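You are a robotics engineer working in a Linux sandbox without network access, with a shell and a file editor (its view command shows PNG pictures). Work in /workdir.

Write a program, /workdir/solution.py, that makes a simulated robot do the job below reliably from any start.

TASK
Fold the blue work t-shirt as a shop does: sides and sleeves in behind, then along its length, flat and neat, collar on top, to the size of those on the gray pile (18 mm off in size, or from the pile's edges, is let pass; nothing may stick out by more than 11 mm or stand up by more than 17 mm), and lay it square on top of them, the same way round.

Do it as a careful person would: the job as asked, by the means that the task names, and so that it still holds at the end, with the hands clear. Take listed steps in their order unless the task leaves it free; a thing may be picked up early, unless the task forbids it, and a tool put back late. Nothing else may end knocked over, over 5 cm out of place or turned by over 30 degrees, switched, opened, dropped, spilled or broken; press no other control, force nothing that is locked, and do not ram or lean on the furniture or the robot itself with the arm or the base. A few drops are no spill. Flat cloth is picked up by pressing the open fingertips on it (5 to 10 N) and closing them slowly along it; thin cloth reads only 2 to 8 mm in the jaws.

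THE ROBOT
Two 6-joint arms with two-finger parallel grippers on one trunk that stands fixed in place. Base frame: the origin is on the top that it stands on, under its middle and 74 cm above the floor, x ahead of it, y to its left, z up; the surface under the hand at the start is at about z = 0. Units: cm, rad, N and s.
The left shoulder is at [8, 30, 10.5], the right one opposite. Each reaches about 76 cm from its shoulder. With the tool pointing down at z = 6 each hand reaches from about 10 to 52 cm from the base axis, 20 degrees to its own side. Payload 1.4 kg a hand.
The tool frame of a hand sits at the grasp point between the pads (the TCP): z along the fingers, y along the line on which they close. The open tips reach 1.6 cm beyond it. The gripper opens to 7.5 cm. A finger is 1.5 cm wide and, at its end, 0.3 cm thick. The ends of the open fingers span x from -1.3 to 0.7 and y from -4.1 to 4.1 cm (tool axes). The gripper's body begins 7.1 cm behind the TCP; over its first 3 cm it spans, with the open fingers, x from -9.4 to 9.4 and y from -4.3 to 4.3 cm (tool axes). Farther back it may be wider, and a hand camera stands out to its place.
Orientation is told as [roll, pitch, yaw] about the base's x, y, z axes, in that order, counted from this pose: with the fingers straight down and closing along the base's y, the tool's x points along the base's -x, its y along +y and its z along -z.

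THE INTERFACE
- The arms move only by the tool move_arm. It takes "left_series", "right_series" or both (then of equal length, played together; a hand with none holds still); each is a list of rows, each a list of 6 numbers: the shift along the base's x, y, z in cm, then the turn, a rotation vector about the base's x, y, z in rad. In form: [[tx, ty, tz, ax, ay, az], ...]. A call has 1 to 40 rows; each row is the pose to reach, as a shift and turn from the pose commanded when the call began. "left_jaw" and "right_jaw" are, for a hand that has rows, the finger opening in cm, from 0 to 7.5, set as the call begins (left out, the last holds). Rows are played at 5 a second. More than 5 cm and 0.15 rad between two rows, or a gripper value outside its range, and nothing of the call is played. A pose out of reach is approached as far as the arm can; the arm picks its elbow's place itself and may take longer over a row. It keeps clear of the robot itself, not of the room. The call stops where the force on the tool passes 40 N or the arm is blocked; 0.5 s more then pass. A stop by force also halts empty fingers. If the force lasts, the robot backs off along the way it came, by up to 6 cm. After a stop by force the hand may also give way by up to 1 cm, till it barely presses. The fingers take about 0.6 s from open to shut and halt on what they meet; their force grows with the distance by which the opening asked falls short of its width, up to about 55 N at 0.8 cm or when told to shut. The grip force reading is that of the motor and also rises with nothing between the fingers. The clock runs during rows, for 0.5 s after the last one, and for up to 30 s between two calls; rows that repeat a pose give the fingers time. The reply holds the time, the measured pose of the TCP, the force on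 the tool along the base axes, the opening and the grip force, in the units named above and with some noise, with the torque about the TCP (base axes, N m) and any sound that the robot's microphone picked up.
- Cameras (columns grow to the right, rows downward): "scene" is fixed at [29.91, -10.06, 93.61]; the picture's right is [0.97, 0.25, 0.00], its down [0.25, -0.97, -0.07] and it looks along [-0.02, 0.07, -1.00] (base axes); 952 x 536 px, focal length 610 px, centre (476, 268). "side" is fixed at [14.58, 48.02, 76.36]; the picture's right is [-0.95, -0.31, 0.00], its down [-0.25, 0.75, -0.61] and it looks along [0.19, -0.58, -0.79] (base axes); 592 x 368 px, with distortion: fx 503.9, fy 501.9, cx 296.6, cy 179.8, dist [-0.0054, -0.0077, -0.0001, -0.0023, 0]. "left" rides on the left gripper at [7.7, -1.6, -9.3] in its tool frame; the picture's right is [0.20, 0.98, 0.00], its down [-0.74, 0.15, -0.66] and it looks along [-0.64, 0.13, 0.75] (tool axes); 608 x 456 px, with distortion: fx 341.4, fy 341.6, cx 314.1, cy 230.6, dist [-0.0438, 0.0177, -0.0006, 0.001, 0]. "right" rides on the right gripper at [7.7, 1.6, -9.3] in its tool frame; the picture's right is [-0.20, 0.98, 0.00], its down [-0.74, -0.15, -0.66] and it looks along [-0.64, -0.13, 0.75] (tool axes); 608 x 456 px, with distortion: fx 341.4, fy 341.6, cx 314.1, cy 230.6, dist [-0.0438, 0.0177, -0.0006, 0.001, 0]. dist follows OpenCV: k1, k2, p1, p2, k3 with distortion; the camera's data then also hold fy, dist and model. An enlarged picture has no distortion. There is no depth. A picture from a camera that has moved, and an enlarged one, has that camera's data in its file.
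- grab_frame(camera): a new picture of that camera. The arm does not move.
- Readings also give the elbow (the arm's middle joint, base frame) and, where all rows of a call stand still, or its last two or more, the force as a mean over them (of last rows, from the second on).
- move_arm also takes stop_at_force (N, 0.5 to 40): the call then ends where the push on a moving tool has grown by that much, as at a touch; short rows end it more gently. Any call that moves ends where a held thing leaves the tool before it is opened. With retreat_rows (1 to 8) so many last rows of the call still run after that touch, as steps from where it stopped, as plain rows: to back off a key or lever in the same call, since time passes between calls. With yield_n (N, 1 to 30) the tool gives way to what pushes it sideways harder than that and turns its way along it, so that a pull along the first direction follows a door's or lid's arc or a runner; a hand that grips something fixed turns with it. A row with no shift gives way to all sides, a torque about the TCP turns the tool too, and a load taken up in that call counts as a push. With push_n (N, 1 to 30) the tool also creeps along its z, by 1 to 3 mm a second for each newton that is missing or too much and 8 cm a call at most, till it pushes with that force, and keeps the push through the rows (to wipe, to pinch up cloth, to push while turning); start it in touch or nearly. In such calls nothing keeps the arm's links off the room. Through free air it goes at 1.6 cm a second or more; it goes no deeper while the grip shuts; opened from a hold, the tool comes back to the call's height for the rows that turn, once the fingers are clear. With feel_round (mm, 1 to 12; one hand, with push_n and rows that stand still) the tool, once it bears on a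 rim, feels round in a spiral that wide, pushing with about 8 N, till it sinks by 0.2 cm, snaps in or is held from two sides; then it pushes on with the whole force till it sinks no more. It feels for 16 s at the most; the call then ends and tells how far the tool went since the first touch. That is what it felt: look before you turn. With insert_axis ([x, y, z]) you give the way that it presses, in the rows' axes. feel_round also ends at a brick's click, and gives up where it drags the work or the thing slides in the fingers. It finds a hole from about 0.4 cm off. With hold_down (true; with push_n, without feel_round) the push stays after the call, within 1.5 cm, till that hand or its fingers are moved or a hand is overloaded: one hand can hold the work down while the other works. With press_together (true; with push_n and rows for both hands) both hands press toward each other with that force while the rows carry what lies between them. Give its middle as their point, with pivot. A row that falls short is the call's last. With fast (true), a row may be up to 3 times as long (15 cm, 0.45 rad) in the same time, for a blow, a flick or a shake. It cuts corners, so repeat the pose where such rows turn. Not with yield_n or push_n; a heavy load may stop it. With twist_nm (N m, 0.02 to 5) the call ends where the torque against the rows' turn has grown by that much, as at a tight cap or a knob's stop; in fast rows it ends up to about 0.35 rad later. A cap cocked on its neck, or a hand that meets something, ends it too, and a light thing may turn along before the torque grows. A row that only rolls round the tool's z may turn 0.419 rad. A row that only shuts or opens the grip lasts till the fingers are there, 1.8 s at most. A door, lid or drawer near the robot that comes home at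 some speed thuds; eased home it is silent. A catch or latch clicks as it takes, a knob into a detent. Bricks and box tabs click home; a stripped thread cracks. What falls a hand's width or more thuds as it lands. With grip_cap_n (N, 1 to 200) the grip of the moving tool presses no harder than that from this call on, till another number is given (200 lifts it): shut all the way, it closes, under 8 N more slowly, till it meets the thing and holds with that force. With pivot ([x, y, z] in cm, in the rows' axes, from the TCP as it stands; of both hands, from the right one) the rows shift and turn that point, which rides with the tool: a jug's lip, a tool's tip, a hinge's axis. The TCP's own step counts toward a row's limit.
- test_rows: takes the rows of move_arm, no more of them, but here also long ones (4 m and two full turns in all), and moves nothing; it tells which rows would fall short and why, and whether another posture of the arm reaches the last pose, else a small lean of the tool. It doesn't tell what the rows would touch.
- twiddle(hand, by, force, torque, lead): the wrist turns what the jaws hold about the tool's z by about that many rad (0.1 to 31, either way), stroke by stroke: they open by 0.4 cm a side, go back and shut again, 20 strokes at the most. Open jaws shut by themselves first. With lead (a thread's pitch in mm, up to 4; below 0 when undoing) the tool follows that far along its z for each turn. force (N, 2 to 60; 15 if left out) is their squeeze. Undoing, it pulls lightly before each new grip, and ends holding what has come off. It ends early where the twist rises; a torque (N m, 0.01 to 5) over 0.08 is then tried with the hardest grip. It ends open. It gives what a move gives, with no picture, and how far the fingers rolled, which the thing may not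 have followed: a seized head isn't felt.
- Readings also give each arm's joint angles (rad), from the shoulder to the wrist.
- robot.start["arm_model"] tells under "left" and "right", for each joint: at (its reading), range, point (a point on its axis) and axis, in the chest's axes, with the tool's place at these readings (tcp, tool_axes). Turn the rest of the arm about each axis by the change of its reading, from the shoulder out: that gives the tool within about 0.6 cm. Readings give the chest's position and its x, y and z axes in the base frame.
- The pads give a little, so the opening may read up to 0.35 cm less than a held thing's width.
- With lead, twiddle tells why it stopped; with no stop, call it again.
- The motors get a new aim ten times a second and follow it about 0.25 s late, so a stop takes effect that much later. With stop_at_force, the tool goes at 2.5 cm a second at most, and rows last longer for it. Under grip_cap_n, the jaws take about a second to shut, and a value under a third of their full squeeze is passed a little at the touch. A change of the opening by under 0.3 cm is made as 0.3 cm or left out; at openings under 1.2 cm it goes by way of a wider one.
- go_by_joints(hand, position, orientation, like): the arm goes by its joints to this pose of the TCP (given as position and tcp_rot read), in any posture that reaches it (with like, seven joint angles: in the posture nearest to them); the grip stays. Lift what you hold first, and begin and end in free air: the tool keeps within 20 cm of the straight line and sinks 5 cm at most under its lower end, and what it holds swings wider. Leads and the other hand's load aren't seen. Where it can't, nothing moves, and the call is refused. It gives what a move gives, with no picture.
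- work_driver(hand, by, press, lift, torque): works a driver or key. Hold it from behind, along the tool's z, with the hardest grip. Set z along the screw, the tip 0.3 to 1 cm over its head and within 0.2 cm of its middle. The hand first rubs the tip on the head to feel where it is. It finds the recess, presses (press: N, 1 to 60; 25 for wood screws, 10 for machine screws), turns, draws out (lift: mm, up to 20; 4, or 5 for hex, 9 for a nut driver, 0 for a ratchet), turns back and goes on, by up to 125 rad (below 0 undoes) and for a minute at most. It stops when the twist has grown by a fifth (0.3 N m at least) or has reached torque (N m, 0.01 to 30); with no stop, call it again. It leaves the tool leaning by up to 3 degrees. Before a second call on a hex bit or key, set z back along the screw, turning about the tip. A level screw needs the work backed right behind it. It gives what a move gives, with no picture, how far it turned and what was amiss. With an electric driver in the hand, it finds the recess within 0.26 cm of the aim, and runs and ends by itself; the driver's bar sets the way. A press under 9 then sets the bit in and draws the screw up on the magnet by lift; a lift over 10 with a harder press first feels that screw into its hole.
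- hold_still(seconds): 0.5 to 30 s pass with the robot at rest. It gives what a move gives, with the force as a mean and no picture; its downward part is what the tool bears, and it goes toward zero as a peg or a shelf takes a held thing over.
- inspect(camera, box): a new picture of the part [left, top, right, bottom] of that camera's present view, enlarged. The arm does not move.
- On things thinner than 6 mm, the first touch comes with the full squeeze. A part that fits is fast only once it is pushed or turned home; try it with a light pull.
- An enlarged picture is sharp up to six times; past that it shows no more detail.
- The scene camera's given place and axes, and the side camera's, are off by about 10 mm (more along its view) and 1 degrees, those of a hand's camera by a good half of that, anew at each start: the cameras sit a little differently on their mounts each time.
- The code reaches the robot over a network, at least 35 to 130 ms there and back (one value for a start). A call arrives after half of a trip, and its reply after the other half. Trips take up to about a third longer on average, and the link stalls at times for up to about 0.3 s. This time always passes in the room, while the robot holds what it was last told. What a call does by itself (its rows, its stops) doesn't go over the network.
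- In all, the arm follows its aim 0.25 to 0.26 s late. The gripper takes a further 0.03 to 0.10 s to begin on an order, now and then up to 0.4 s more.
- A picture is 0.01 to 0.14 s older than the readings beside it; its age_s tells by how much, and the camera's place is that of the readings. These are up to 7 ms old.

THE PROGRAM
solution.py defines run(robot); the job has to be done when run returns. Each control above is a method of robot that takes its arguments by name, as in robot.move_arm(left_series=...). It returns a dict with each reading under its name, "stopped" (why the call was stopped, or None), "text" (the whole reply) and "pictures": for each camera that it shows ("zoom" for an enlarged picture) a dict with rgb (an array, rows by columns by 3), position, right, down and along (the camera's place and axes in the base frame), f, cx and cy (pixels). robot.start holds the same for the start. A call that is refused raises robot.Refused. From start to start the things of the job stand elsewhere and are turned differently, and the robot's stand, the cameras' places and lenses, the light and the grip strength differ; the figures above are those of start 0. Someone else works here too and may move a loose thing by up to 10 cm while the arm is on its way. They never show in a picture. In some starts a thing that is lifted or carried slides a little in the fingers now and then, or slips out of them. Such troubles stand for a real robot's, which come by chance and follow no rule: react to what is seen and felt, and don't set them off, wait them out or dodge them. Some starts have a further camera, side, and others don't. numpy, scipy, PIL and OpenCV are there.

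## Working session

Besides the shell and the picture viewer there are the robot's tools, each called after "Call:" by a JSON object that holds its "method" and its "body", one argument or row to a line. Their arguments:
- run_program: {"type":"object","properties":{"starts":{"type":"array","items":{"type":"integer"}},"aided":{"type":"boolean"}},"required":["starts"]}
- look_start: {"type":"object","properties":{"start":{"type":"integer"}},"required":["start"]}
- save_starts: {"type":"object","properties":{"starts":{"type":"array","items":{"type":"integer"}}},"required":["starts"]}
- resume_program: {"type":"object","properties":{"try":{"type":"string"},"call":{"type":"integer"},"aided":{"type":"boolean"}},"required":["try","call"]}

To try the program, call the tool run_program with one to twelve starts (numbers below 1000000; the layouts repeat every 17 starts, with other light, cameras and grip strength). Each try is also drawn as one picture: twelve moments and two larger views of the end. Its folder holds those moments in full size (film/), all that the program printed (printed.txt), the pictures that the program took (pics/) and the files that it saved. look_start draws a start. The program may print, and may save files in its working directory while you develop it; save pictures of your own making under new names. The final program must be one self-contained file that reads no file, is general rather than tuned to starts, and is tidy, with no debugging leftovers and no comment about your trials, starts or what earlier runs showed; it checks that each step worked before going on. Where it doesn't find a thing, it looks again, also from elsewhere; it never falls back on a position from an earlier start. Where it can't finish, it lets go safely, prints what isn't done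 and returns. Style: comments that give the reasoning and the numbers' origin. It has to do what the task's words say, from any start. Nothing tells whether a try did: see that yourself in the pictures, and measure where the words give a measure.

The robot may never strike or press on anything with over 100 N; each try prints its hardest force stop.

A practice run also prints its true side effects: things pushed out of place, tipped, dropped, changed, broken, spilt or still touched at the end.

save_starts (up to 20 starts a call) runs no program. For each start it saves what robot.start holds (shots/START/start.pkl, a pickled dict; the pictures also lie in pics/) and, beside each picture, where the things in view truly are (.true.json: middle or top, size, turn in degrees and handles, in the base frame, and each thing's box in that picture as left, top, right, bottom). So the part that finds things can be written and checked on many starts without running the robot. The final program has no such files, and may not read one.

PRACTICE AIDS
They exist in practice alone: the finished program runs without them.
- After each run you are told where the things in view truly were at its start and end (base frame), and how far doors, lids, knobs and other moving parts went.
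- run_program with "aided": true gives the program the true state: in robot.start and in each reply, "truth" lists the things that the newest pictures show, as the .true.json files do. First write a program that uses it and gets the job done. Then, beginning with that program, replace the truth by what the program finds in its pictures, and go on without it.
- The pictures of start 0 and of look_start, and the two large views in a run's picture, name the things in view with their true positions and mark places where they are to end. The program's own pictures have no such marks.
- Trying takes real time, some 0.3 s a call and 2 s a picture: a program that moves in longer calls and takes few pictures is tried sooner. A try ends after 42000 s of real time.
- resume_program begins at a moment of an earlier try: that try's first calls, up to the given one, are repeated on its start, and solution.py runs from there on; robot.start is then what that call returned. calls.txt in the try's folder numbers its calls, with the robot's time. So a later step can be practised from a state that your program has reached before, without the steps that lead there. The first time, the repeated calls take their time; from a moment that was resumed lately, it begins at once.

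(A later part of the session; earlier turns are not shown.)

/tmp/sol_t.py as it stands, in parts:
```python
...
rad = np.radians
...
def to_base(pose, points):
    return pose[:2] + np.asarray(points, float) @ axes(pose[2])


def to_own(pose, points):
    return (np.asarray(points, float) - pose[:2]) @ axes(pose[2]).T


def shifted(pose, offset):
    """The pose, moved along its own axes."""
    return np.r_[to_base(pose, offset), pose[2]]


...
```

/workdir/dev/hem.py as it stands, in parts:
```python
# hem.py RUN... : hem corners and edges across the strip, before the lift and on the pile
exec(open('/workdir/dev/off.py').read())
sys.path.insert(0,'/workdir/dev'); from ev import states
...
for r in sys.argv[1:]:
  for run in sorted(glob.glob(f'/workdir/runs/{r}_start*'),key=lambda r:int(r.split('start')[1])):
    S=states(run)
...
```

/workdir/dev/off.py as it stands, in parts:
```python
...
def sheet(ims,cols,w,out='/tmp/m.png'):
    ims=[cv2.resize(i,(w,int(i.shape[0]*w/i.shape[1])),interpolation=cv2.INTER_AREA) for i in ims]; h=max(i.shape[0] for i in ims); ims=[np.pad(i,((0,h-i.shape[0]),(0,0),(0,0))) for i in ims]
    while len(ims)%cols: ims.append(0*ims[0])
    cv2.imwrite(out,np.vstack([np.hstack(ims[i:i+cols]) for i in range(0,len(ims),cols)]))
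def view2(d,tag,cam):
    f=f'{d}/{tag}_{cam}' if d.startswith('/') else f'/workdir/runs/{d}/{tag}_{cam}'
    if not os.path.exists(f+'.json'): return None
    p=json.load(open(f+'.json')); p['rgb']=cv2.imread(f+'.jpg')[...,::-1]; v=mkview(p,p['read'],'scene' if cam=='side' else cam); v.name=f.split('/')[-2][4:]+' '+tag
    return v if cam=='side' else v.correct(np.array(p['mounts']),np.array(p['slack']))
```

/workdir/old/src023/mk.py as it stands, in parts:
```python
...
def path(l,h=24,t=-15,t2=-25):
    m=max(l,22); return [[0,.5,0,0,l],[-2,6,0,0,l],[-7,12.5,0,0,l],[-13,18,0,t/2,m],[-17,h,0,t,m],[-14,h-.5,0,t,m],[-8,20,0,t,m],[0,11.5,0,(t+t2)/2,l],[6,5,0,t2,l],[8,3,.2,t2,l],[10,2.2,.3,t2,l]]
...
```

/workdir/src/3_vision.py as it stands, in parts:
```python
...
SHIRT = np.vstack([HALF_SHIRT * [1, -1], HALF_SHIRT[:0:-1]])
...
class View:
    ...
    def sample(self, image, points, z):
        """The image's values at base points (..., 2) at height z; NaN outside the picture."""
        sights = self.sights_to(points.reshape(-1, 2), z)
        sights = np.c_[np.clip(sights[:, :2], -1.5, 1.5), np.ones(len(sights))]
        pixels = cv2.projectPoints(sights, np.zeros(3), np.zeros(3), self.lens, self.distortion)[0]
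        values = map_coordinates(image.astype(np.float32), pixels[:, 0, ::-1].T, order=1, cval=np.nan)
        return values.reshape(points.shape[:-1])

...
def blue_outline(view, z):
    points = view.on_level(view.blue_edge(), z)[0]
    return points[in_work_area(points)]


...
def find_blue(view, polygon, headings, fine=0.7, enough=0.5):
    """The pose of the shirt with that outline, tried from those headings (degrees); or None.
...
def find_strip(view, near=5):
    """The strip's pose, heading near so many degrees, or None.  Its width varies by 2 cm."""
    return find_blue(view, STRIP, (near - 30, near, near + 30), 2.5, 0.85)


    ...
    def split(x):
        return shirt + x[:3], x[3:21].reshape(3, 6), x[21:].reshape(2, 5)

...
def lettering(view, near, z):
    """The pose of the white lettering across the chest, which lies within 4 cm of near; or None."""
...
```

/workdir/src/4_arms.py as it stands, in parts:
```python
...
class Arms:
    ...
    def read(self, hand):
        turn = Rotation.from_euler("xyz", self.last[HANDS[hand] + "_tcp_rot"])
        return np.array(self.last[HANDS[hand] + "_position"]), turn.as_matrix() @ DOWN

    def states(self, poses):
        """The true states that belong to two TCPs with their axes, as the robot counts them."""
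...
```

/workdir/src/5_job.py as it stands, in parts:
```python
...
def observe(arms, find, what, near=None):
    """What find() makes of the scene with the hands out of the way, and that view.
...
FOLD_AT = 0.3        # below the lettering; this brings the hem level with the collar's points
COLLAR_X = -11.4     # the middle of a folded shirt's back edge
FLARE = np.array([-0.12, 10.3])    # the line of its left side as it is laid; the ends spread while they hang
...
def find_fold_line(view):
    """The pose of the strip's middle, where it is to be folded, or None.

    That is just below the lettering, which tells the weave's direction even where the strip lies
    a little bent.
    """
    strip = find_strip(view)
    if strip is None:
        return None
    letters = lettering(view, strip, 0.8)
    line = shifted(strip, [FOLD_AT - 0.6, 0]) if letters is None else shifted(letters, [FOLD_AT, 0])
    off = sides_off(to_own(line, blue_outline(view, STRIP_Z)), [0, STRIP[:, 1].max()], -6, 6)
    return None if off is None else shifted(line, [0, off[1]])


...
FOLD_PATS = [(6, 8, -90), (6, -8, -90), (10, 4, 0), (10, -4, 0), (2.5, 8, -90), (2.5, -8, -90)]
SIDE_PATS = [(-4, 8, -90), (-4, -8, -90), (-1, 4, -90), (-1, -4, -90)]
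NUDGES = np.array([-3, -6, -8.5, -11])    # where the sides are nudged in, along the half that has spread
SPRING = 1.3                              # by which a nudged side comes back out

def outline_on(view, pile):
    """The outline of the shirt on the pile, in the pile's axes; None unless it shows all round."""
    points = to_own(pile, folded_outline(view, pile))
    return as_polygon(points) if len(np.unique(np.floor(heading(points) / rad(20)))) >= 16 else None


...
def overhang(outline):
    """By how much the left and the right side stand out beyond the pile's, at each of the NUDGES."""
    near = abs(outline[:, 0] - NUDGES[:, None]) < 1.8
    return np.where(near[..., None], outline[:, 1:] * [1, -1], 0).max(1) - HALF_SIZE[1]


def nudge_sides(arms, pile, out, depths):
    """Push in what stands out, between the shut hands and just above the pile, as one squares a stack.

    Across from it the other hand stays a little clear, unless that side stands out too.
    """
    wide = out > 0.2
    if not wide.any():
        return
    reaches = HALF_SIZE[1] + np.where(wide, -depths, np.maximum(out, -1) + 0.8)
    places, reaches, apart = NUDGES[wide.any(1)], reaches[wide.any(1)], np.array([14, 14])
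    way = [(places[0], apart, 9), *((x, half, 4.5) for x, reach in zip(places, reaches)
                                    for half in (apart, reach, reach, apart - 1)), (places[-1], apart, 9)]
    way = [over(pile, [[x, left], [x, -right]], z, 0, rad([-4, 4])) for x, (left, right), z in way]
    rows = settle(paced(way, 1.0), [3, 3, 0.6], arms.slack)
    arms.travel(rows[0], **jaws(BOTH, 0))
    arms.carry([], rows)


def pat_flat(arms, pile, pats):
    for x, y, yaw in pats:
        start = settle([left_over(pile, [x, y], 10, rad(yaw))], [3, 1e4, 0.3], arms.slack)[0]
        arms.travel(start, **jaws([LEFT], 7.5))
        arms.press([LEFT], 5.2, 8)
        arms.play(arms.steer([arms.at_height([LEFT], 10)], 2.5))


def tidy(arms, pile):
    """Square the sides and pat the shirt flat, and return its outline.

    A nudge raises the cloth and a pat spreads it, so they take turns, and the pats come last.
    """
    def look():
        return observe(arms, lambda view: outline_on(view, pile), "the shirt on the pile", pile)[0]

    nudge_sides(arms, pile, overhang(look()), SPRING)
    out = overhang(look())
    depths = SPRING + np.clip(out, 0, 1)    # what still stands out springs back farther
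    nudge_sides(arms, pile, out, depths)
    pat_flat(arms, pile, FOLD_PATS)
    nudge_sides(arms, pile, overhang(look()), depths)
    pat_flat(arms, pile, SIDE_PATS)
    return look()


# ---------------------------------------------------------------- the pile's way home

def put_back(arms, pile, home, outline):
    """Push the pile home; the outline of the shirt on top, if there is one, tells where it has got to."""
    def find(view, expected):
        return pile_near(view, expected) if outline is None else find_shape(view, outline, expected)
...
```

View /tmp/m.png

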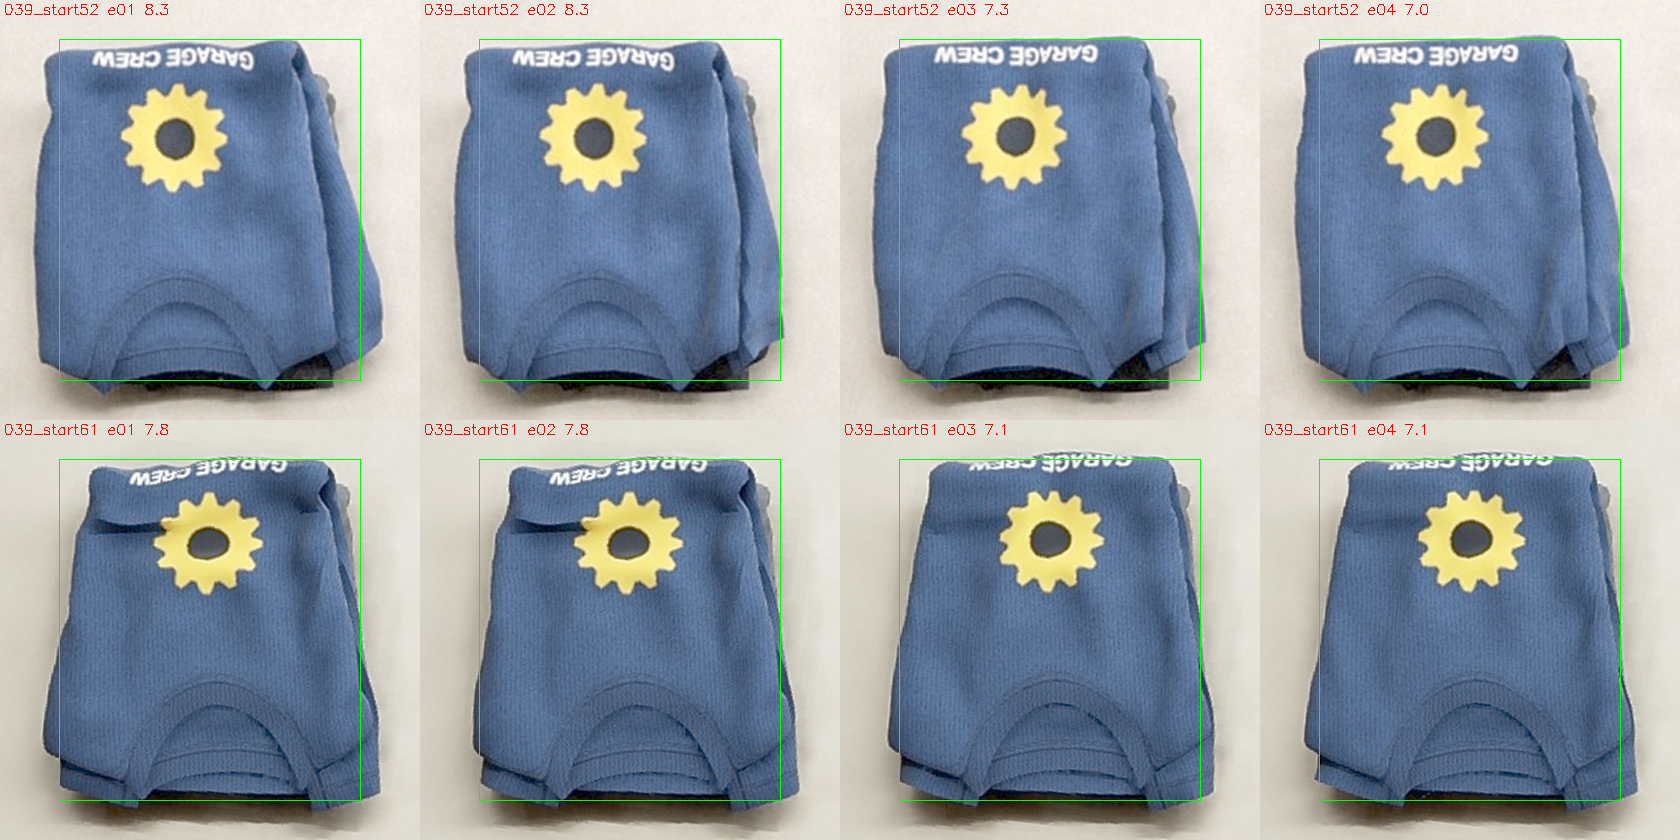

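```bash
cd /workdir; cat > dev/prof.py <<'E'
# prof.py RUN... : edges along the shirt, from the line neck - lettering, per stage
exec(open('/workdir/dev/off.py').read())
sys.path.insert(0,'/workdir/dev'); from ev import states
np.set_printoptions(precision=1,sign=' ',floatmode='fixed'); R={}; X=np.array([4,9,14,19,24,29,34,39,44,46.5])
for r in sys.argv[1:]:
  for run in sorted(glob.glob(f'/workdir/runs/{r}_start*'),key=lambda r:int(r.split('start')[1])):
    S=states(run)
    for tag,H in (('a03',90),('b03',90),('c03',30),('g01',5)):
        v=view2(run,tag,'scene')
        if v is None or tag not in S: continue
        p=find_strip(v,H) if tag!='a03' else shifted(find_blue(v,np.c_[SHIRT[:,0],np.clip(SHIRT[:,1],-10,99)],(60,90,120)),[23.3,0])
        L=lettering(v,p,.8)
        if L is None: continue
        P=to_own(L,blue_outline(v,.6))+[22.7,0]
        def edge(x,s):
            q=P[(abs(P[:,0]-x)<1)&(P[:,1]*s>6),1]*s; return q.max() if len(q) else np.nan
        R.setdefault(tag,[]).append([[edge(x,s) for x in X] for s in (1,-1)])
print(X)
for k,v in R.items():
    v=np.array(v); print(k,len(v)); print(' near',np.nanmean(v[:,0],0),np.nanstd(v[:,0],0)); print(' far ',np.nanmean(v[:,1],0),np.nanstd(v[:,1],0)); print(' sum ',np.nanmean(v.sum(1),0),np.nanstd(v.sum(1),0))
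E
timeout 550 python3 dev/prof.py 038 039; cat > /tmp/t.py <<'E'
exec(open('/workdir/dev/off.py').read())
ims=[]
for n in (52,61,62):
  for tag,H in (('a03',90),('b03',90),('g01',5)):
    v=view2(f'039_start{n}',tag,'scene'); p=find_strip(v,H) if tag!='a03' else shifted(find_blue(v,np.c_[SHIRT[:,0],np.clip(SHIRT[:,1],-10,99)],(60,90,120)),[23.3,0])
    g=np.stack(np.meshgrid(np.arange(-27,27,.1),np.arange(14,-14,-.1)),-1); G=to_base(p,g.reshape(-1,2)).reshape(g.shape); im=np.stack([np.nan_to_num(v.sample(v.rgb[...,c],G,.6)) for c in (2,1,0)],-1); ims.append((255*(im/255)**.6).astype(np.uint8))
sheet(ims,3,540)
E
python3 /tmp/t.py
```

```text
[  4.0   9.0  14.0  19.0  24.0  29.0  34.0  39.0  44.0  46.5]
a03 24
 near [ 19.2  27.2  26.3  23.2  18.1  18.1  18.0  18.0  17.9  17.8] [ 0.2  0.8  0.4  0.2  0.1  0.1  0.2  0.2  0.3  0.3]
 far  [  9.6   9.4   9.3   9.2   9.3   9.5   9.6   9.7  10.0  10.2] [ 0.5  0.5  0.3  0.3  0.3  0.3  0.3  0.4  0.5  0.5]
 sum  [ 28.8  36.6  35.6  32.4  27.5  27.6  27.6  27.7  27.8  28.0] [ 0.6  0.8  0.4  0.3  0.3  0.3  0.3  0.3  0.4  0.4]
b03 24
 near [ 10.2   9.9   9.7   9.5   9.5   9.3   9.3   9.2   9.1   9.3] [ 0.7  0.6  0.6  0.6  0.6  0.6  0.6  0.6  0.6  0.6]
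 far  [  9.4   9.4   9.4   9.4   9.7   9.9  10.1  10.2  10.5  10.8] [ 0.6  0.6  0.5  0.5  0.5  0.5  0.5  0.5  0.5  0.6]
 sum  [ 19.5  19.4  19.0  18.9  19.1  19.2  19.3  19.5  19.7  20.1] [ 0.5  0.5  0.6  0.6  0.5  0.6  0.6  0.7  0.7  0.8]
c03 24
 near [ 10.6  10.4  10.0   9.6   9.5   9.4   9.3   9.2   9.1   9.2] [ 0.6  0.6  0.5  0.5  0.5  0.6  0.6  0.6  0.7  0.8]
 far  [  9.2   9.2   9.2   9.3   9.7  10.0  10.2  10.5  10.8  11.0] [ 0.6  0.6  0.5  0.5  0.4  0.5  0.5  0.6  0.8  0.8]
 sum  [ 19.8  19.6  19.2  18.9  19.1  19.3  19.5  19.7  19.9  20.2] [ 0.5  0.5  0.5  0.5  0.6  0.6  0.6  0.6  0.6  0.7]
g01 23
 near [ 10.7  10.5  10.1   9.6   9.3   9.0   8.7   8.4   8.1   8.1] [ 0.7  0.6  0.5  0.5  0.5  0.6  0.7  0.6  0.8  0.9]
 far  [  9.2   9.1   8.9   9.1   9.5  10.2  10.9  11.7  12.4  12.6] [ 0.6  0.6  0.6  0.5  0.4  0.6  0.7  0.9  1.0  0.9]
 sum  [ 19.8  19.6  19.0  18.6  18.8  19.2  19.6  20.0  20.4  20.6] [ 0.5  0.5  0.5  0.6  0.5  0.6  0.6  0.7  0.7  0.6]
```

View /tmp/m.png

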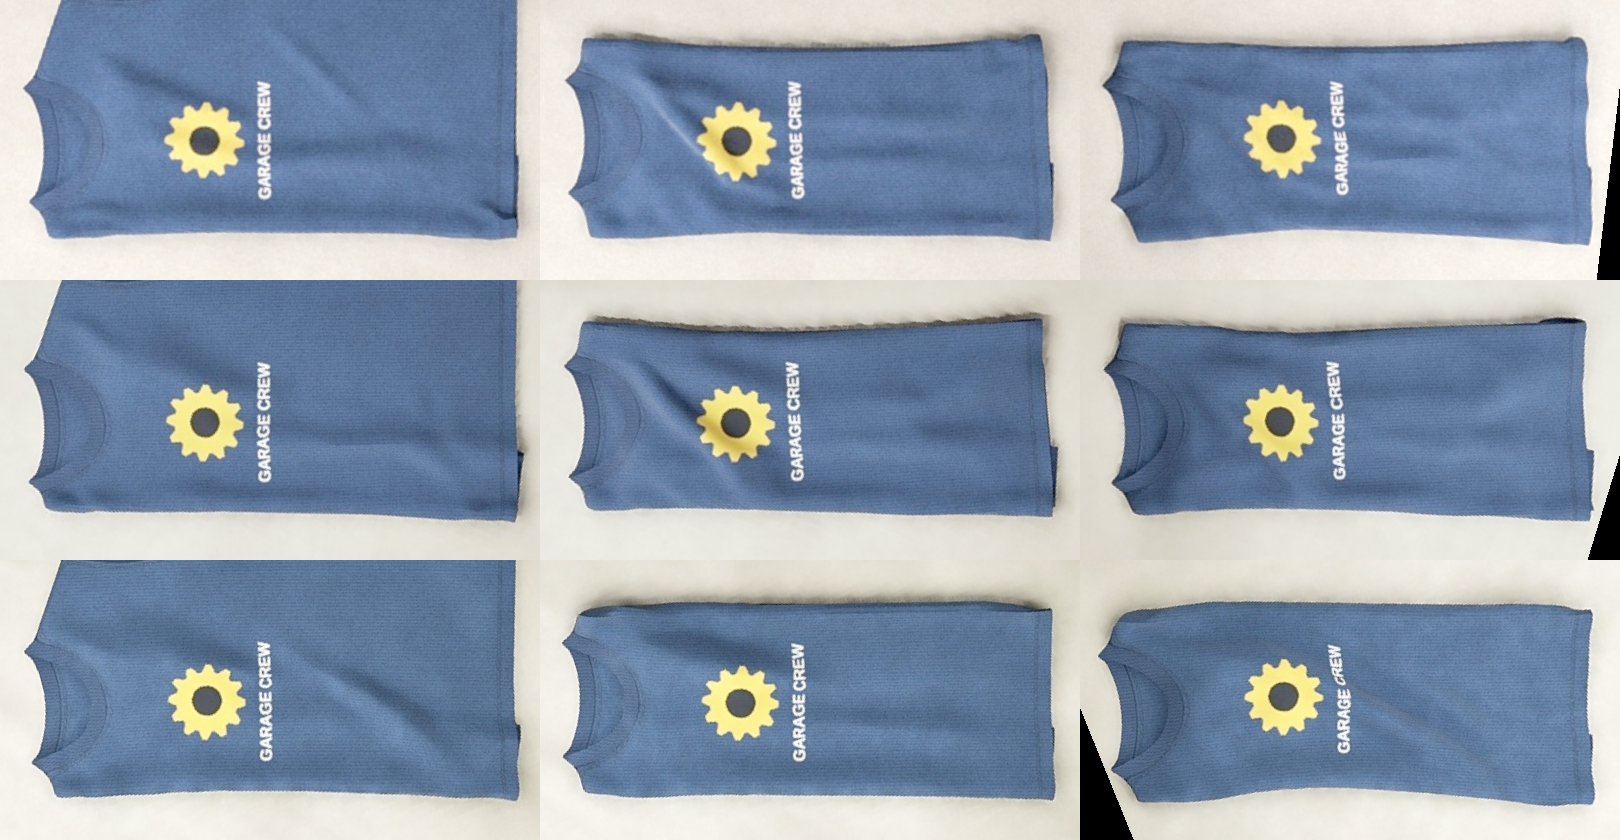

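```bash
cd /workdir; for n in 031 032 033 034 035 036 037 038; do echo "== $n"; tail -n +2 dev/mk$n.py | cut -c1-330; done
```

```text
== 031
import numpy as np
L=31
up=[[0,.5,0,0,L],[-2,6,0,0,L],[-5.5,13,0,5,L],[-9,19,0,10,L],[-11,25,0,16,L],[-11.3,27.5,0,16,L]]
def down(d=-1.5):
    z=.55*d
    return [[-16+d*.6,27.7+z/2,0,20,L],[-13.5+d,27+z,0,18,L],[-8.3+d,24.1+z/2,0,12,L],[-.3+d,15.6,0,5,L],[5.7+d/2,9.1,0,0,L],[7.7,7.1,.2,0,L],[9.7,6.3,.4,0,L]]
pats=[(10,4,0,8),(10,-4,0,8),(-2,4,0,10),(-2,-4,0,10)]
TWO=[(90,(37,-11,28),[[17,-5.5],[-14,5.5]],[-90,-60],[20,0]),(30,(39,-17.5,4),[[-10,5],[20,-4]],[-100,0],[35,20])]
D=dict(half=(9.1,9.1,9.3),turn=TWO,sf=6,open=6,ph=-3,px=(38,39.5),gap=31,grip=4.6,at=1.0,up=up,down=down(),bias=(.6,-.1,1.2),v1=2.8,v2=1.0,vs=2.1,taut=0,pats=pats,sq=('B',2.5,12,10.2,(-10.5,-5.5)))
g=[1,1,0,1,1,1,0,0,0,1,0]; PB=[np.roll(g,i) for i in range(11)]+[np.zeros(11,int)]
VAR={}
for n,r in zip([0,1,2,3,4,5,7,8,10,12,13,14],PB):
    sq=('A',2.5,-10 if r[5] else 0,10.6,(-7,)) if r[4] else ('B',2.5,0 if r[5] else 12,10.2,(-10.5,-5.5))
    VAR[n]=dict(taut=1.4*int(r[0]),grip=5.2 if r[1] else 4.3,half=(9.3 if r[2] else 8.7,9.1,9.3),open=7.5 if r[3] else 6,sq=sq,code=''.join(map(str,r[:6])))
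if __name__=='__main__':
    mk(D,VAR,{}); print({n:v['code'] for n,v in VAR.items()})
== 032
import numpy as np
D=dict(all='NEAR_ENOUGH=0')
VAR={}
for i,n in enumerate([0,1,2,3,4,5,6,7,8,10,12,13]):
    r=[i%2,i//2%2]
    VAR[n]=dict(do=('' if r[0] else 'LIFT[:,2]=0;LAY[:,2]=[0,0,0,0,0,.2,.4];')+'SIDE_GRIPS[0,1]=%s'%(9.2 if r[1] else 8.7),code=''.join(map(str,r)))
if __name__=='__main__':
    mk(D,VAR,{}); print({n:v['code'] for n,v in VAR.items()})
== 033
import numpy as np
D=dict(all='put_back=lambda *a: True',finish=['S',(10,),(5,),(-2,),'S'])
VAR={}
g=[1,1,0,1,1,1,0,0,0,1,0]; PB=[np.roll(g,i) for i in range(11)]+[np.zeros(11,int)]
for n,r in zip([0,1,2,3,4,5,7,8,10,12,13,14],PB):
    reach=8.8 if r[1] else 9.6
    nudge=[(14.5,3),(11.2,3),(reach,4.6),(reach,4.6),(13,4.6)] if r[2] else [(14.5,4.5),(11.2,4.5),(reach,4.5),(reach,4.5),(13,4.5)]
    VAR[n]=dict(do=('SIDE_GRIPS[:,1]=[9.7,9.4];' if r[0] else '')+f'NUDGE={nudge};NUDGE_TILT={22 if r[3] else 4}',code=''.join(map(str,r[:4])))
if __name__=='__main__':
    mk(D,VAR,{}); print({n:v['code'] for n,v in VAR.items()})
== 034
import numpy as np
A=[(10,4,0),(10,-4,0)]; B=[(x,y,-90) for y in (8,-8) for x in (4,0)]; C=[(6,4,-90),(6,-4,-90),(-2,4,-90),(-2,-4,-90)]
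D=dict(all='put_back=lambda *a: True')
VAR={}
for i,n in enumerate([0,1,2,3,4,5,7,8,10,12,13,14]):
    m=[('M',6.5,2),('M',6.5,5),[]][i%3]; w=i//3%2
    VAR[n]=dict(do='SIDE_GRIPS[:,1]=[9.3,9.0]' if w else '',finish=['V',m,'S','V',A,B,C,'V'],code='%d%d%d'%(i%3==0,i%3==1,w))
if __name__=='__main__':
    mk(D,VAR,{}); print({n:v['code'] for n,v in VAR.items()})
== 035
import numpy as np
A=[(10,4,0),(10,-4,0)]; B=lambda x:[(x,y,-90) for y in (8,-8)]
D=dict(finish=[('S',(-2.5,-6,-9.5),9.4),B(6),A,B(2.5),('S',(-6,-9.5),9.6),B(-1)])
VAR={}
for i,n in enumerate([0,1,2,3,4,5,6,8,10,12,13,14]):
    VAR[n]=dict(do='SIDE_GRIPS[:,1]=%s'%[[9.3,9.0],[9.6,8.6],[9.1,8.6]][i%3],code='%d%d'%(i%3==1,i%3==2))
if __name__=='__main__':
    mk(D,VAR,{}); print({n:v['code'] for n,v in VAR.items()})
== 036
if __name__=='__main__': mk({},{},{})
== 037
E_=lambda x,y=8:[(x,y,-90),(x,-y,-90)]
FRONT=E_(6)+[(10,4,0),(10,-4,0)]+E_(2.5)
N=lambda above=.1,gain=0,add=0,z=4.5,tilt=4:('N',above,gain,add,z,tilt)
A=[N(),N(0,1),('P',FRONT),N(.25),('P',E_(-4)),N(.25,0,-.3)]
B=[('P',FRONT+E_(-4)),N(),N(.25,1),('P',E_(-5,5)),('P',E_(-7,8)),N(.25,0,-.3)]
C=[N(.1,0,.9,5.2,55),('P',FRONT),N(.1,1,0,5.0,55),('P',E_(-4)),N(.25,0,-.9),('P',E_(-7,8))]
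VAR={n:dict(finish=[A,B,C][i%3],code='%d%d'%(i%3==1,i%3==2)) for i,n in enumerate([0,1,2,4,6,7,8,9,10,12,15,13])}
if __name__=='__main__':
    mk(dict(finish=A),VAR,{}); print({n:v['code'] for n,v in VAR.items()})
== 038
X=[[(10,0,0)],[(6,4,-90),(6,-4,-90)],[(7,0,-90)],[(-1,4,-90),(-1,-4,-90)]]
if __name__=='__main__':
    mk(dict(extra=X),{},{})
```

```bash
cd /workdir; for r in 031 032 033 034 035; do echo == $r; ls runs/${r}_start0 | grep "^[eh].*scene.json" | tr '\n' ' '; echo; timeout 100 python3 dev/shape.py $r e01 e01 2>&1 | grep -v "^ *[0-9]\|^gray\|^w8"; done
```

```text
== 031
e01_scene.json e02_scene.json e03_scene.json e04_scene.json 
e01 [ 14.2  19.3  21.5  22.3  24.5  22.6   1.3   1.2   1.7   1.3   8.1] sd [ 2.7  1.2  1.0  0.4]
  f0 [-2.1 -0.2  1.0  1.2 -0.2  1.0 -0.0  0.2  0.1 -0.1 -0.0]
  f1 [ 1.5  0.3  1.1  0.8  0.3  0.9  0.0  0.2 -0.2  0.1 -0.3]
  f2 [ 0.5  1.2  0.3  0.7 -0.4  0.6 -0.3  0.0  0.2  0.0  0.2]
  f3 [ 0.0 -0.0 -0.2 -0.9 -0.0 -0.6  0.1 -0.2  0.3  0.1  0.3]
  f4 [ 0.6 -0.6 -0.3  0.1 -0.0 -0.1 -0.1 -0.1 -0.1  0.1 -0.2]
  f5 [-0.8 -0.2  0.5  0.5  0.2  0.6  0.0 -0.0  0.2  0.0  0.4]
== 032
e01_scene.json e02_scene.json h01_scene.json h02_scene.json h03_scene.json 
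e01 [ 13.2  19.2  21.8  22.3  24.3  22.6   1.2   1.2   2.1   1.2   8.2] sd [ 2.2  0.9  0.9  0.2]
  f0 [-0.1  0.3  0.3  0.7 -0.4  0.5 -0.2  0.1  0.1  0.0 -0.0]
  f1 [ 1.5  1.1  0.0  0.1  0.1  0.2  0.1  0.0  0.2  0.2 -0.0]
== 033
e01_scene.json e02_scene.json e03_scene.json e04_scene.json e05_scene.json e06_scene.json e07_scene.json h01_scene.json h02_scene.json 
e01 [ 18.8  20.1  21.7  22.5  24.7  22.7   1.3   1.3   1.1   1.2   8.2] sd [ 0.8  1.0  0.9  0.3]
  f0 [ 0.9  0.5  0.9  0.9 -0.2  0.8 -0.1 -0.3  0.0  0.2 -0.2]
  f1 [ 0.2  0.5  0.4  0.6 -0.1  0.6 -0.1  0.2  0.2  0.0  0.0]
  f2 [ 0.1  0.3  0.0  1.0  0.3  0.7  0.1  0.1  0.1  0.1 -0.0]
  f3 [-0.4  0.1  0.6  0.5 -0.2  0.7 -0.1  0.1  0.0  0.2  0.3]
== 034
e01_scene.json e02_scene.json e03_scene.json e04_scene.json e05_scene.json e06_scene.json e07_scene.json h01_scene.json 
e01 [ 18.6  19.8  21.3  22.5  24.8  22.6   1.4   1.3   1.0   1.3   8.2] sd [ 0.5  0.8  0.8  0.5]
  f0 [-0.1 -0.2 -0.6 -0.5  0.0 -0.3 -0.0  0.3  0.0 -0.2  0.5]
  f1 [ 0.1 -0.2 -0.3 -0.1  0.2 -0.1  0.0  0.1  0.1 -0.1 -0.1]
  f2 [ 0.5  0.7  0.1 -0.3  0.3 -0.2  0.2 -0.2  0.1 -0.1 -0.1]
== 035
e01_scene.json e02_scene.json e03_scene.json e04_scene.json e05_scene.json e06_scene.json e07_scene.json e08_scene.json h01_scene.json h02_scene.json 
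e01 [ 18.4  19.7  21.4  22.5  24.3  22.7   1.1   1.3   1.4   1.3   8.0] sd [ 0.7  0.8  0.8  0.3]
  f0 [ 0.8  1.0  0.9  0.8  0.3  0.6  0.1 -0.0 -0.1 -0.3 -0.1]
  f1 [ 0.2 -0.0  0.0  0.4 -0.1  0.2 -0.0 -0.0  0.0 -0.0 -0.3]
```

```bash
cd /workdir; python3 - <<'E'
p='src/5_job.py'; s=open(p).read()
a=s.index('def tidy(arms, pile):'); b=s.index("# ---------------------------------------------------------------- the pile's way home")
s=s[:a]+'''def tidy(arms, pile):
    """Square the sides and pat the shirt flat, and return its outline.

    A nudge raises the cloth and a pat spreads it, so they take turns, and the pats come last.
    The last two turns are for a shirt that is still too wide.
    """
    def look():
        return observe(arms, lambda view: outline_on(view, pile), "the shirt on the pile", pile)[0]

    outline, depths = look(), SPRING
    for turn, pats in enumerate([[], FOLD_PATS, SIDE_PATS, SIDE_PATS, SIDE_PATS]):
        out = overhang(outline)
        if turn > 2 and max(out.max(), out.max(0).sum()) < 1.2:
            break
        if turn:    # what still stands out springs back farther
            depths = np.minimum(depths + np.clip(out - 0.2, 0, 1), 3)
        nudge_sides(arms, pile, out, depths)
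        pat_flat(arms, pile, pats)
        outline = look()
    return outline


'''+s[b:]
s=s.replace("((x, half, 4.5) for x","((x, half, NUDGE_Z) for x").replace("*((x, half, 4.5) for x","*((x, half, NUDGE_Z) for x")
s=s.replace("SPRING = 1.3   ","NUDGE_Z = 4.5\nSPRING = 1.3   ")
s=s.replace("return None if off is None else shifted(line, [0, off[1]])","return None if off is None else shifted(line, [0, off[1]]) + [0, 0, FOLD_SKEW]")
s=s.replace("COLLAR_X = -11.4","FOLD_SKEW = 0.0\nCOLLAR_X = -11.4")
open(p,'w').write(s)
E
grep -n "NUDGE_Z\|FOLD_SKEW" src/5_job.py
cat > /tmp/mk.py <<'E'
import sys; sys.path.insert(0,'/workdir/dev'); from mk2 import mk
VAR={}
for i,n in enumerate([67,105,116,136,145,151,169,164,133,160,103,142]):
    a,b=i%2,i//2%2
    VAR[n]=dict(do='FOLD_SKEW=rad(%s);NUDGE_Z=%s'%([-2.5,2.5][a],[4.5,4.0][b]),code='%d%d'%(a,b))
if __name__=='__main__':
    D=VAR.pop(67); mk(D,VAR,{}); print({n:v['code'] for n,v in VAR.items()})
E
cp /tmp/mk.py dev/mk040.py; python3 /tmp/mk.py; cd /tmp/dry; timeout 550 python3 /workdir/dev/fake3.py 116 2>&1 | cut -c1-900
```

```text
305:FOLD_SKEW = 0.0
323:    return None if off is None else shifted(line, [0, off[1]]) + [0, 0, FOLD_SKEW]
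388:NUDGE_Z = 4.5
419:    way = [(places[0], apart, 9), *((x, half, NUDGE_Z) for x, reach in zip(places, reaches)
[105, 116, 136, 145, 151, 169, 164, 133, 160, 103, 142] []
{105: '10', 116: '01', 136: '11', 145: '00', 151: '10', 169: '01', 164: '11', 133: '00', 160: '10', 103: '01', 142: '11'}
Done: the folded shirt lies on the pile.
116 t 385 cpu 16.0 BESIDE [39.5  13.42 -3.  ] strip [ 38.63 -17.58   5.03] BACK 1 [ 5.82 27.82] -11 BACK 1 [ 2.43 13.49] -17 JUDGE [-0.11  1.32  0.51  0.83] JUDGE [-0.11  1.32  0.51  0.83] JUDGE [-0.11  1.32  0.51  0.83] JUDGE [-0.11  1.32  0.51  0.83] JUDGE [-0.11  1.32  0.51  0.83] JUDGE [-0.11  1.32  0.51  0.83] BACK -1 [ -0.22 -28.86] 10 BACK -1 [ -1.06 -13.94] -7 BACK -1 [-0.66  0.55] 0 BACKOK True
```

Call:
{"method": "run_program", "body": {
  "starts": [67,105,116,136,145,151,169,164,133,160,103,142],
  "aided": true
}}

```text
start 67: the program ran to its end; ended at 321 s after 155 calls; force stops 0; side effects: none; picture: runs/044_start67/film.png
truly, at the start (base frame, cm): blue work t-shirt middle [37.5, -7.6, 0.2], its own corners (two of the hem, then the upper outer ends) [[52.5, 20.3, 0.2], [16.3, 16.0, 0.3], [11.8, -23.4, 0.3], [66.3, -16.9, 0.3]], the middle of its top edge [40.2, -29.8, 0.2], 100% lying open; folded gray t-shirt middle [42.9, 43.2, 3.1], turned 116.0 degrees; folded gray t-shirt middle [42.2, 42.4, 1.0], turned 113.0 degrees; white wash tub middle [7.0, -56.0, 3.5], turned 90.0 degrees
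truly, at the end (base frame, cm): blue work t-shirt middle [45.0, 43.7, 5.2], its own corners (two of the hem, then the upper outer ends) [[39.8, 27.8, 4.1], [31.5, 41.4, 5.0], [42.2, 37.8, 4.9], [40.6, 44.6, 4.8]], the middle of its top edge [36.6, 36.3, 4.8], 29% lying open; white wash tub middle [7.0, -56.0, 3.5], turned 90.0 degrees; folded gray t-shirt middle [43.9, 42.4, 3.1], turned 126.0 degrees; folded gray t-shirt middle [43.0, 41.6, 1.0], turned 126.0 degrees
Done: the folded shirt lies on the pile.

start 105: the program ran to its end; ended at 317 s after 145 calls; force stops 0; side effects: none; picture: runs/044_start105/film.png
truly, at the start (base frame, cm): blue work t-shirt middle [34.2, -31.6, 0.2], its own corners (two of the hem, then the upper outer ends) [[46.8, -2.5, 0.2], [11.1, -9.9, 0.3], [9.9, -49.6, 0.3], [63.6, -38.4, 0.3]], the middle of its top edge [38.7, -53.5, 0.2], 100% lying open; folded gray t-shirt middle [42.9, 24.5, 3.1], turned 76.0 degrees; folded gray t-shirt middle [42.0, 24.6, 1.0], turned 73.0 degrees
truly, at the end (base frame, cm): blue work t-shirt middle [44.7, 24.1, 5.1], its own corners (two of the hem, then the upper outer ends) [[30.8, 21.2, 4.9], [35.9, 37.5, 2.7], [39.3, 23.6, 5.1], [39.7, 28.7, 4.7]], the middle of its top edge [34.3, 29.3, 4.8], 30% lying open; white wash tub middle [7.0, -76.0, 3.5], turned 90.0 degrees
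Done: the folded shirt lies on the pile.

start 116: the program ran to its end; ended at 382 s after 174 calls; force stops 0; side effects: none; picture: runs/044_start116/film.png
truly, at the start (base frame, cm): blue work t-shirt middle [34.1, -9.9, 0.2], its own corners (two of the hem, then the upper outer ends) [[43.1, 20.6, 0.2], [8.5, 8.9, 0.3], [12.1, -30.6, 0.3], [64.1, -13.1, 0.3]], the middle of its top edge [41.2, -31.1, 0.2], 100% lying open; folded gray t-shirt middle [46.9, 41.0, 3.1], turned 76.0 degrees; folded gray t-shirt middle [46.0, 41.2, 1.0], turned 74.0 degrees; white wash tub middle [7.0, -56.0, 3.5], turned 90.0 degrees
truly, at the end (base frame, cm): blue work t-shirt middle [48.4, 39.4, 5.2], its own corners (two of the hem, then the upper outer ends) [[34.3, 36.4, 5.7], [37.0, 47.4, 4.7], [41.5, 35.0, 5.5], [44.3, 44.1, 5.0]], the middle of its top edge [36.7, 39.3, 5.0], 28% lying open; white wash tub middle [7.0, -56.0, 3.5], turned 90.0 degrees; folded gray t-shirt middle [47.5, 39.5, 3.1], turned 80.0 degrees; folded gray t-shirt middle [46.5, 40.5, 1.0], turned 77.0 degrees
Done: the folded shirt lies on the pile.

start 136: the program ran to its end; ended at 429 s after 195 calls; force stops 0; side effects: none; picture: runs/044_start136/film.png
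truly, at the start (base frame, cm): blue work t-shirt middle [35.4, -9.2, 0.2], its own corners (two of the hem, then the upper outer ends) [[45.9, 20.8, 0.2], [10.8, 10.8, 0.3], [12.5, -28.9, 0.3], [65.3, -13.8, 0.3]], the middle of its top edge [41.6, -30.7, 0.2], 100% lying open; folded gray t-shirt middle [43.9, 37.5, 3.1], turned 80.0 degrees; folded gray t-shirt middle [43.0, 37.9, 1.0], turned 78.0 degrees; white wash tub middle [7.0, -56.0, 3.5], turned 90.0 degrees
truly, at the end (base frame, cm): blue work t-shirt middle [45.4, 36.4, 5.2], its own corners (two of the hem, then the upper outer ends) [[32.3, 29.7, 4.9], [32.8, 44.5, 4.2], [40.9, 37.7, 4.6], [42.5, 38.7, 4.9]], the middle of its top edge [33.8, 38.1, 4.8], 30% lying open; white wash tub middle [7.0, -56.0, 3.5], turned 90.0 degrees; folded gray t-shirt middle [45.0, 35.9, 3.1], turned 82.0 degrees; folded gray t-shirt middle [44.2, 37.0, 1.0], turned 83.0 degrees
Done: the folded shirt lies on the pile.

start 145: the program ran to its end; ended at 242 s after 108 calls; force stops 0; side effects: none; picture: runs/044_start145/film.png
truly, at the start (base frame, cm): blue work t-shirt middle [34.9, -9.5, 0.2], its own corners (two of the hem, then the upper outer ends) [[44.6, 20.8, 0.2], [9.7, 9.9, 0.3], [12.4, -29.7, 0.3], [64.8, -13.4, 0.3]], the middle of its top edge [41.5, -30.9, 0.2], 100% lying open; folded gray t-shirt middle [39.1, 40.1, 3.1], turned 84.0 degrees; folded gray t-shirt middle [38.1, 40.4, 1.0], turned 81.0 degrees; white wash tub middle [7.0, -56.0, 3.5], turned 90.0 degrees
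truly, at the end (base frame, cm): blue work t-shirt middle [42.0, 37.3, 5.3], its own corners (two of the hem, then the upper outer ends) [[27.9, 36.1, 5.1], [31.4, 46.4, 5.1], [35.1, 36.7, 5.1], [39.3, 41.8, 5.0]], the middle of its top edge [30.9, 38.6, 4.8], 28% lying open; white wash tub middle [7.0, -56.0, 3.5], turned 90.0 degrees; folded gray t-shirt middle [41.1, 38.0, 3.1], turned 73.0 degrees; folded gray t-shirt middle [40.6, 39.2, 1.0], turned 74.0 degrees
Not done: folding the shirt along its length, square onto the pile (the pile isn't seen to be back in its place).

start 151: the program ran to its end; ended at 483 s after 203 calls; force stops 0; side effects: none; picture: runs/044_start151/film.png
truly, at the start (base frame, cm): blue work t-shirt middle [37.8, -10.6, 0.2], its own corners (two of the hem, then the upper outer ends) [[52.6, 17.5, 0.2], [16.4, 12.8, 0.3], [12.2, -26.7, 0.3], [66.7, -19.6, 0.3]], the middle of its top edge [40.7, -32.8, 0.2], 100% lying open; folded gray t-shirt middle [47.3, 43.0, 3.1], turned 85.0 degrees; folded gray t-shirt middle [46.4, 43.1, 1.0], turned 82.0 degrees; white wash tub middle [7.0, -56.0, 3.5], turned 90.0 degrees
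truly, at the end (base frame, cm): blue work t-shirt middle [47.5, 40.8, 5.0], its own corners (two of the hem, then the upper outer ends) [[33.0, 34.6, 3.3], [36.0, 47.5, 5.1], [42.2, 39.4, 5.1], [43.2, 46.1, 5.1]], the middle of its top edge [36.7, 44.7, 5.4], 28% lying open; white wash tub middle [7.0, -56.0, 3.5], turned 90.0 degrees; folded gray t-shirt middle [46.6, 42.1, 3.1], turned 78.0 degrees; folded gray t-shirt middle [45.6, 42.7, 1.0], turned 78.0 degrees
Done: the folded shirt lies on the pile.

start 169: the program ran to its end; ended at 450 s after 202 calls; force stops 0; side effects: none; picture: runs/044_start169/film.png
truly, at the start (base frame, cm): blue work t-shirt middle [37.5, -7.6, 0.2], its own corners (two of the hem, then the upper outer ends) [[52.5, 20.3, 0.2], [16.3, 16.0, 0.3], [11.8, -23.4, 0.3], [66.3, -16.9, 0.3]], the middle of its top edge [40.2, -29.8, 0.2], 100% lying open; folded gray t-shirt middle [42.9, 43.2, 3.1], turned 116.0 degrees; folded gray t-shirt middle [42.2, 42.4, 1.0], turned 113.0 degrees; white wash tub middle [7.0, -56.0, 3.5], turned 90.0 degrees
truly, at the end (base frame, cm): blue work t-shirt middle [44.5, 44.0, 5.2], its own corners (two of the hem, then the upper outer ends) [[36.7, 31.3, 5.1], [32.2, 41.3, 4.7], [38.8, 38.8, 4.7], [40.6, 43.8, 4.9]], the middle of its top edge [34.8, 37.7, 4.7], 29% lying open; white wash tub middle [7.0, -56.0, 3.5], turned 90.0 degrees; folded gray t-shirt middle [44.0, 43.6, 3.1], turned 117.0 degrees; folded gray t-shirt middle [42.9, 43.1, 1.0], turned 117.0 degrees
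Done: the folded shirt lies on the pile.

start 164: the program ran to its end; ended at 351 s after 156 calls; force stops 0; side effects: none; picture: runs/044_start164/film.png
truly, at the start (base frame, cm): blue work t-shirt middle [34.0, -11.0, 0.2], its own corners (two of the hem, then the upper outer ends) [[42.9, 19.5, 0.2], [8.4, 7.8, 0.3], [12.1, -31.8, 0.3], [64.0, -14.2, 0.3]], the middle of its top edge [41.2, -32.2, 0.2], 100% lying open; folded gray t-shirt middle [45.2, 38.1, 3.1], turned 90.0 degrees; folded gray t-shirt middle [44.3, 37.7, 1.0], turned 87.0 degrees; white wash tub middle [7.0, -56.0, 3.5], turned 90.0 degrees
truly, at the end (base frame, cm): blue work t-shirt middle [47.1, 38.2, 5.4], its own corners (two of the hem, then the upper outer ends) [[35.9, 31.0, 4.7], [34.4, 43.2, 4.8], [40.3, 37.6, 4.6], [41.3, 39.3, 5.2]], the middle of its top edge [35.5, 37.9, 4.5], 27% lying open; white wash tub middle [7.0, -56.0, 3.5], turned 90.0 degrees; folded gray t-shirt middle [46.8, 37.0, 3.1], turned 86.0 degrees; folded gray t-shirt middle [46.1, 37.2, 1.0], turned 89.0 degrees
Done: the folded shirt lies on the pile.

start 133: the program ran to its end; ended at 302 s after 146 calls; force stops 0; side effects: none; picture: runs/044_start133/film.png
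truly, at the start (base frame, cm): blue work t-shirt middle [34.1, -9.9, 0.2], its own corners (two of the hem, then the upper outer ends) [[43.1, 20.6, 0.2], [8.5, 8.9, 0.3], [12.1, -30.6, 0.3], [64.1, -13.1, 0.3]], the middle of its top edge [41.2, -31.1, 0.2], 100% lying open; folded gray t-shirt middle [46.9, 41.0, 3.1], turned 76.0 degrees; folded gray t-shirt middle [46.0, 41.2, 1.0], turned 74.0 degrees; white wash tub middle [7.0, -56.0, 3.5], turned 90.0 degrees
truly, at the end (base frame, cm): blue work t-shirt middle [48.4, 39.2, 5.2], its own corners (two of the hem, then the upper outer ends) [[34.4, 37.6, 5.2], [36.8, 47.5, 5.7], [44.3, 35.4, 5.5], [45.6, 45.1, 5.7]], the middle of its top edge [36.9, 39.8, 5.2], 28% lying open; white wash tub middle [7.0, -56.0, 3.5], turned 90.0 degrees; folded gray t-shirt middle [47.3, 39.3, 3.1], turned 81.0 degrees; folded gray t-shirt middle [46.5, 40.5, 1.0], turned 80.0 degrees
Done: the folded shirt lies on the pile.

start 160: the program ran to its end; ended at 332 s after 155 calls; force stops 0; side effects: none; picture: runs/044_start160/film.png
truly, at the start (base frame, cm): blue work t-shirt middle [38.9, -11.7, 0.2], its own corners (two of the hem, then the upper outer ends) [[53.2, 16.7, 0.2], [17.1, 11.3, 0.3], [13.6, -28.2, 0.3], [67.9, -20.2, 0.3]], the middle of its top edge [42.2, -33.9, 0.2], 100% lying open; folded gray t-shirt middle [44.1, 41.0, 3.1], turned 109.0 degrees; folded gray t-shirt middle [43.2, 39.7, 1.0], turned 106.0 degrees; white wash tub middle [7.0, -56.0, 3.5], turned 90.0 degrees
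truly, at the end (base frame, cm): blue work t-shirt middle [44.6, 39.1, 5.2], its own corners (two of the hem, then the upper outer ends) [[33.5, 30.7, 5.0], [31.9, 38.6, 5.3], [41.0, 34.1, 5.5], [38.9, 42.7, 5.5]], the middle of its top edge [33.0, 36.9, 5.3], 28% lying open; white wash tub middle [7.0, -56.0, 3.5], turned 90.0 degrees; folded gray t-shirt middle [43.9, 39.1, 3.1], turned 106.0 degrees; folded gray t-shirt middle [42.7, 38.6, 1.0], turned 105.0 degrees
Done: the folded shirt lies on the pile.

start 103: the program ran to its end; ended at 457 s after 202 calls; force stops 0; side effects: none; picture: runs/044_start103/film.png
truly, at the start (base frame, cm): blue work t-shirt middle [33.9, -8.8, 0.2], its own corners (two of the hem, then the upper outer ends) [[42.9, 21.7, 0.2], [8.3, 10.0, 0.3], [11.9, -29.5, 0.3], [63.9, -12.0, 0.3]], the middle of its top edge [41.0, -30.0, 0.2], 100% lying open; folded gray t-shirt middle [43.7, 41.5, 3.1], turned 109.0 degrees; folded gray t-shirt middle [42.8, 40.2, 1.0], turned 106.0 degrees; white wash tub middle [7.0, -56.0, 3.5], turned 90.0 degrees
truly, at the end (base frame, cm): blue work t-shirt middle [46.0, 42.3, 5.2], its own corners (two of the hem, then the upper outer ends) [[35.1, 33.0, 4.6], [31.4, 47.8, 4.7], [41.9, 38.4, 5.4], [41.0, 43.4, 4.7]], the middle of its top edge [34.7, 39.2, 4.6], 29% lying open; white wash tub middle [7.0, -56.0, 3.5], turned 90.0 degrees; folded gray t-shirt middle [45.2, 42.7, 3.1], turned 103.0 degrees; folded gray t-shirt middle [44.1, 41.2, 1.0], turned 104.0 degrees
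Not done: folding the shirt along its length, square onto the pile (an edge of the shirt is 2.4 cm off the pile's).

start 142: the program ran to its end; ended at 428 s after 194 calls; force stops 0; side effects: tee pile was pushed out of place; picture: runs/044_start142/film.png
truly, at the start (base frame, cm): blue work t-shirt middle [36.0, -31.0, 0.2], its own corners (two of the hem, then the upper outer ends) [[50.5, -2.8, 0.2], [14.4, -7.8, 0.3], [10.6, -47.3, 0.3], [64.9, -39.8, 0.3]], the middle of its top edge [39.1, -53.2, 0.2], 100% lying open; folded gray t-shirt middle [37.7, 22.2, 3.1], turned 69.0 degrees; folded gray t-shirt middle [36.7, 21.9, 1.0], turned 66.0 degrees
truly, at the end (base frame, cm): blue work t-shirt middle [34.6, 18.3, 5.6], its own corners (two of the hem, then the upper outer ends) [[22.4, 18.7, 5.1], [21.3, 23.6, 4.0], [29.2, 19.2, 8.2], [30.9, 21.5, 5.1]], the middle of its top edge [25.7, 23.1, 8.2], 21% lying open; white wash tub middle [7.0, -76.0, 3.5], turned 90.0 degrees
Not done: folding the shirt along its length, square onto the pile (an edge of the shirt is 9.0 cm off the pile's).
```

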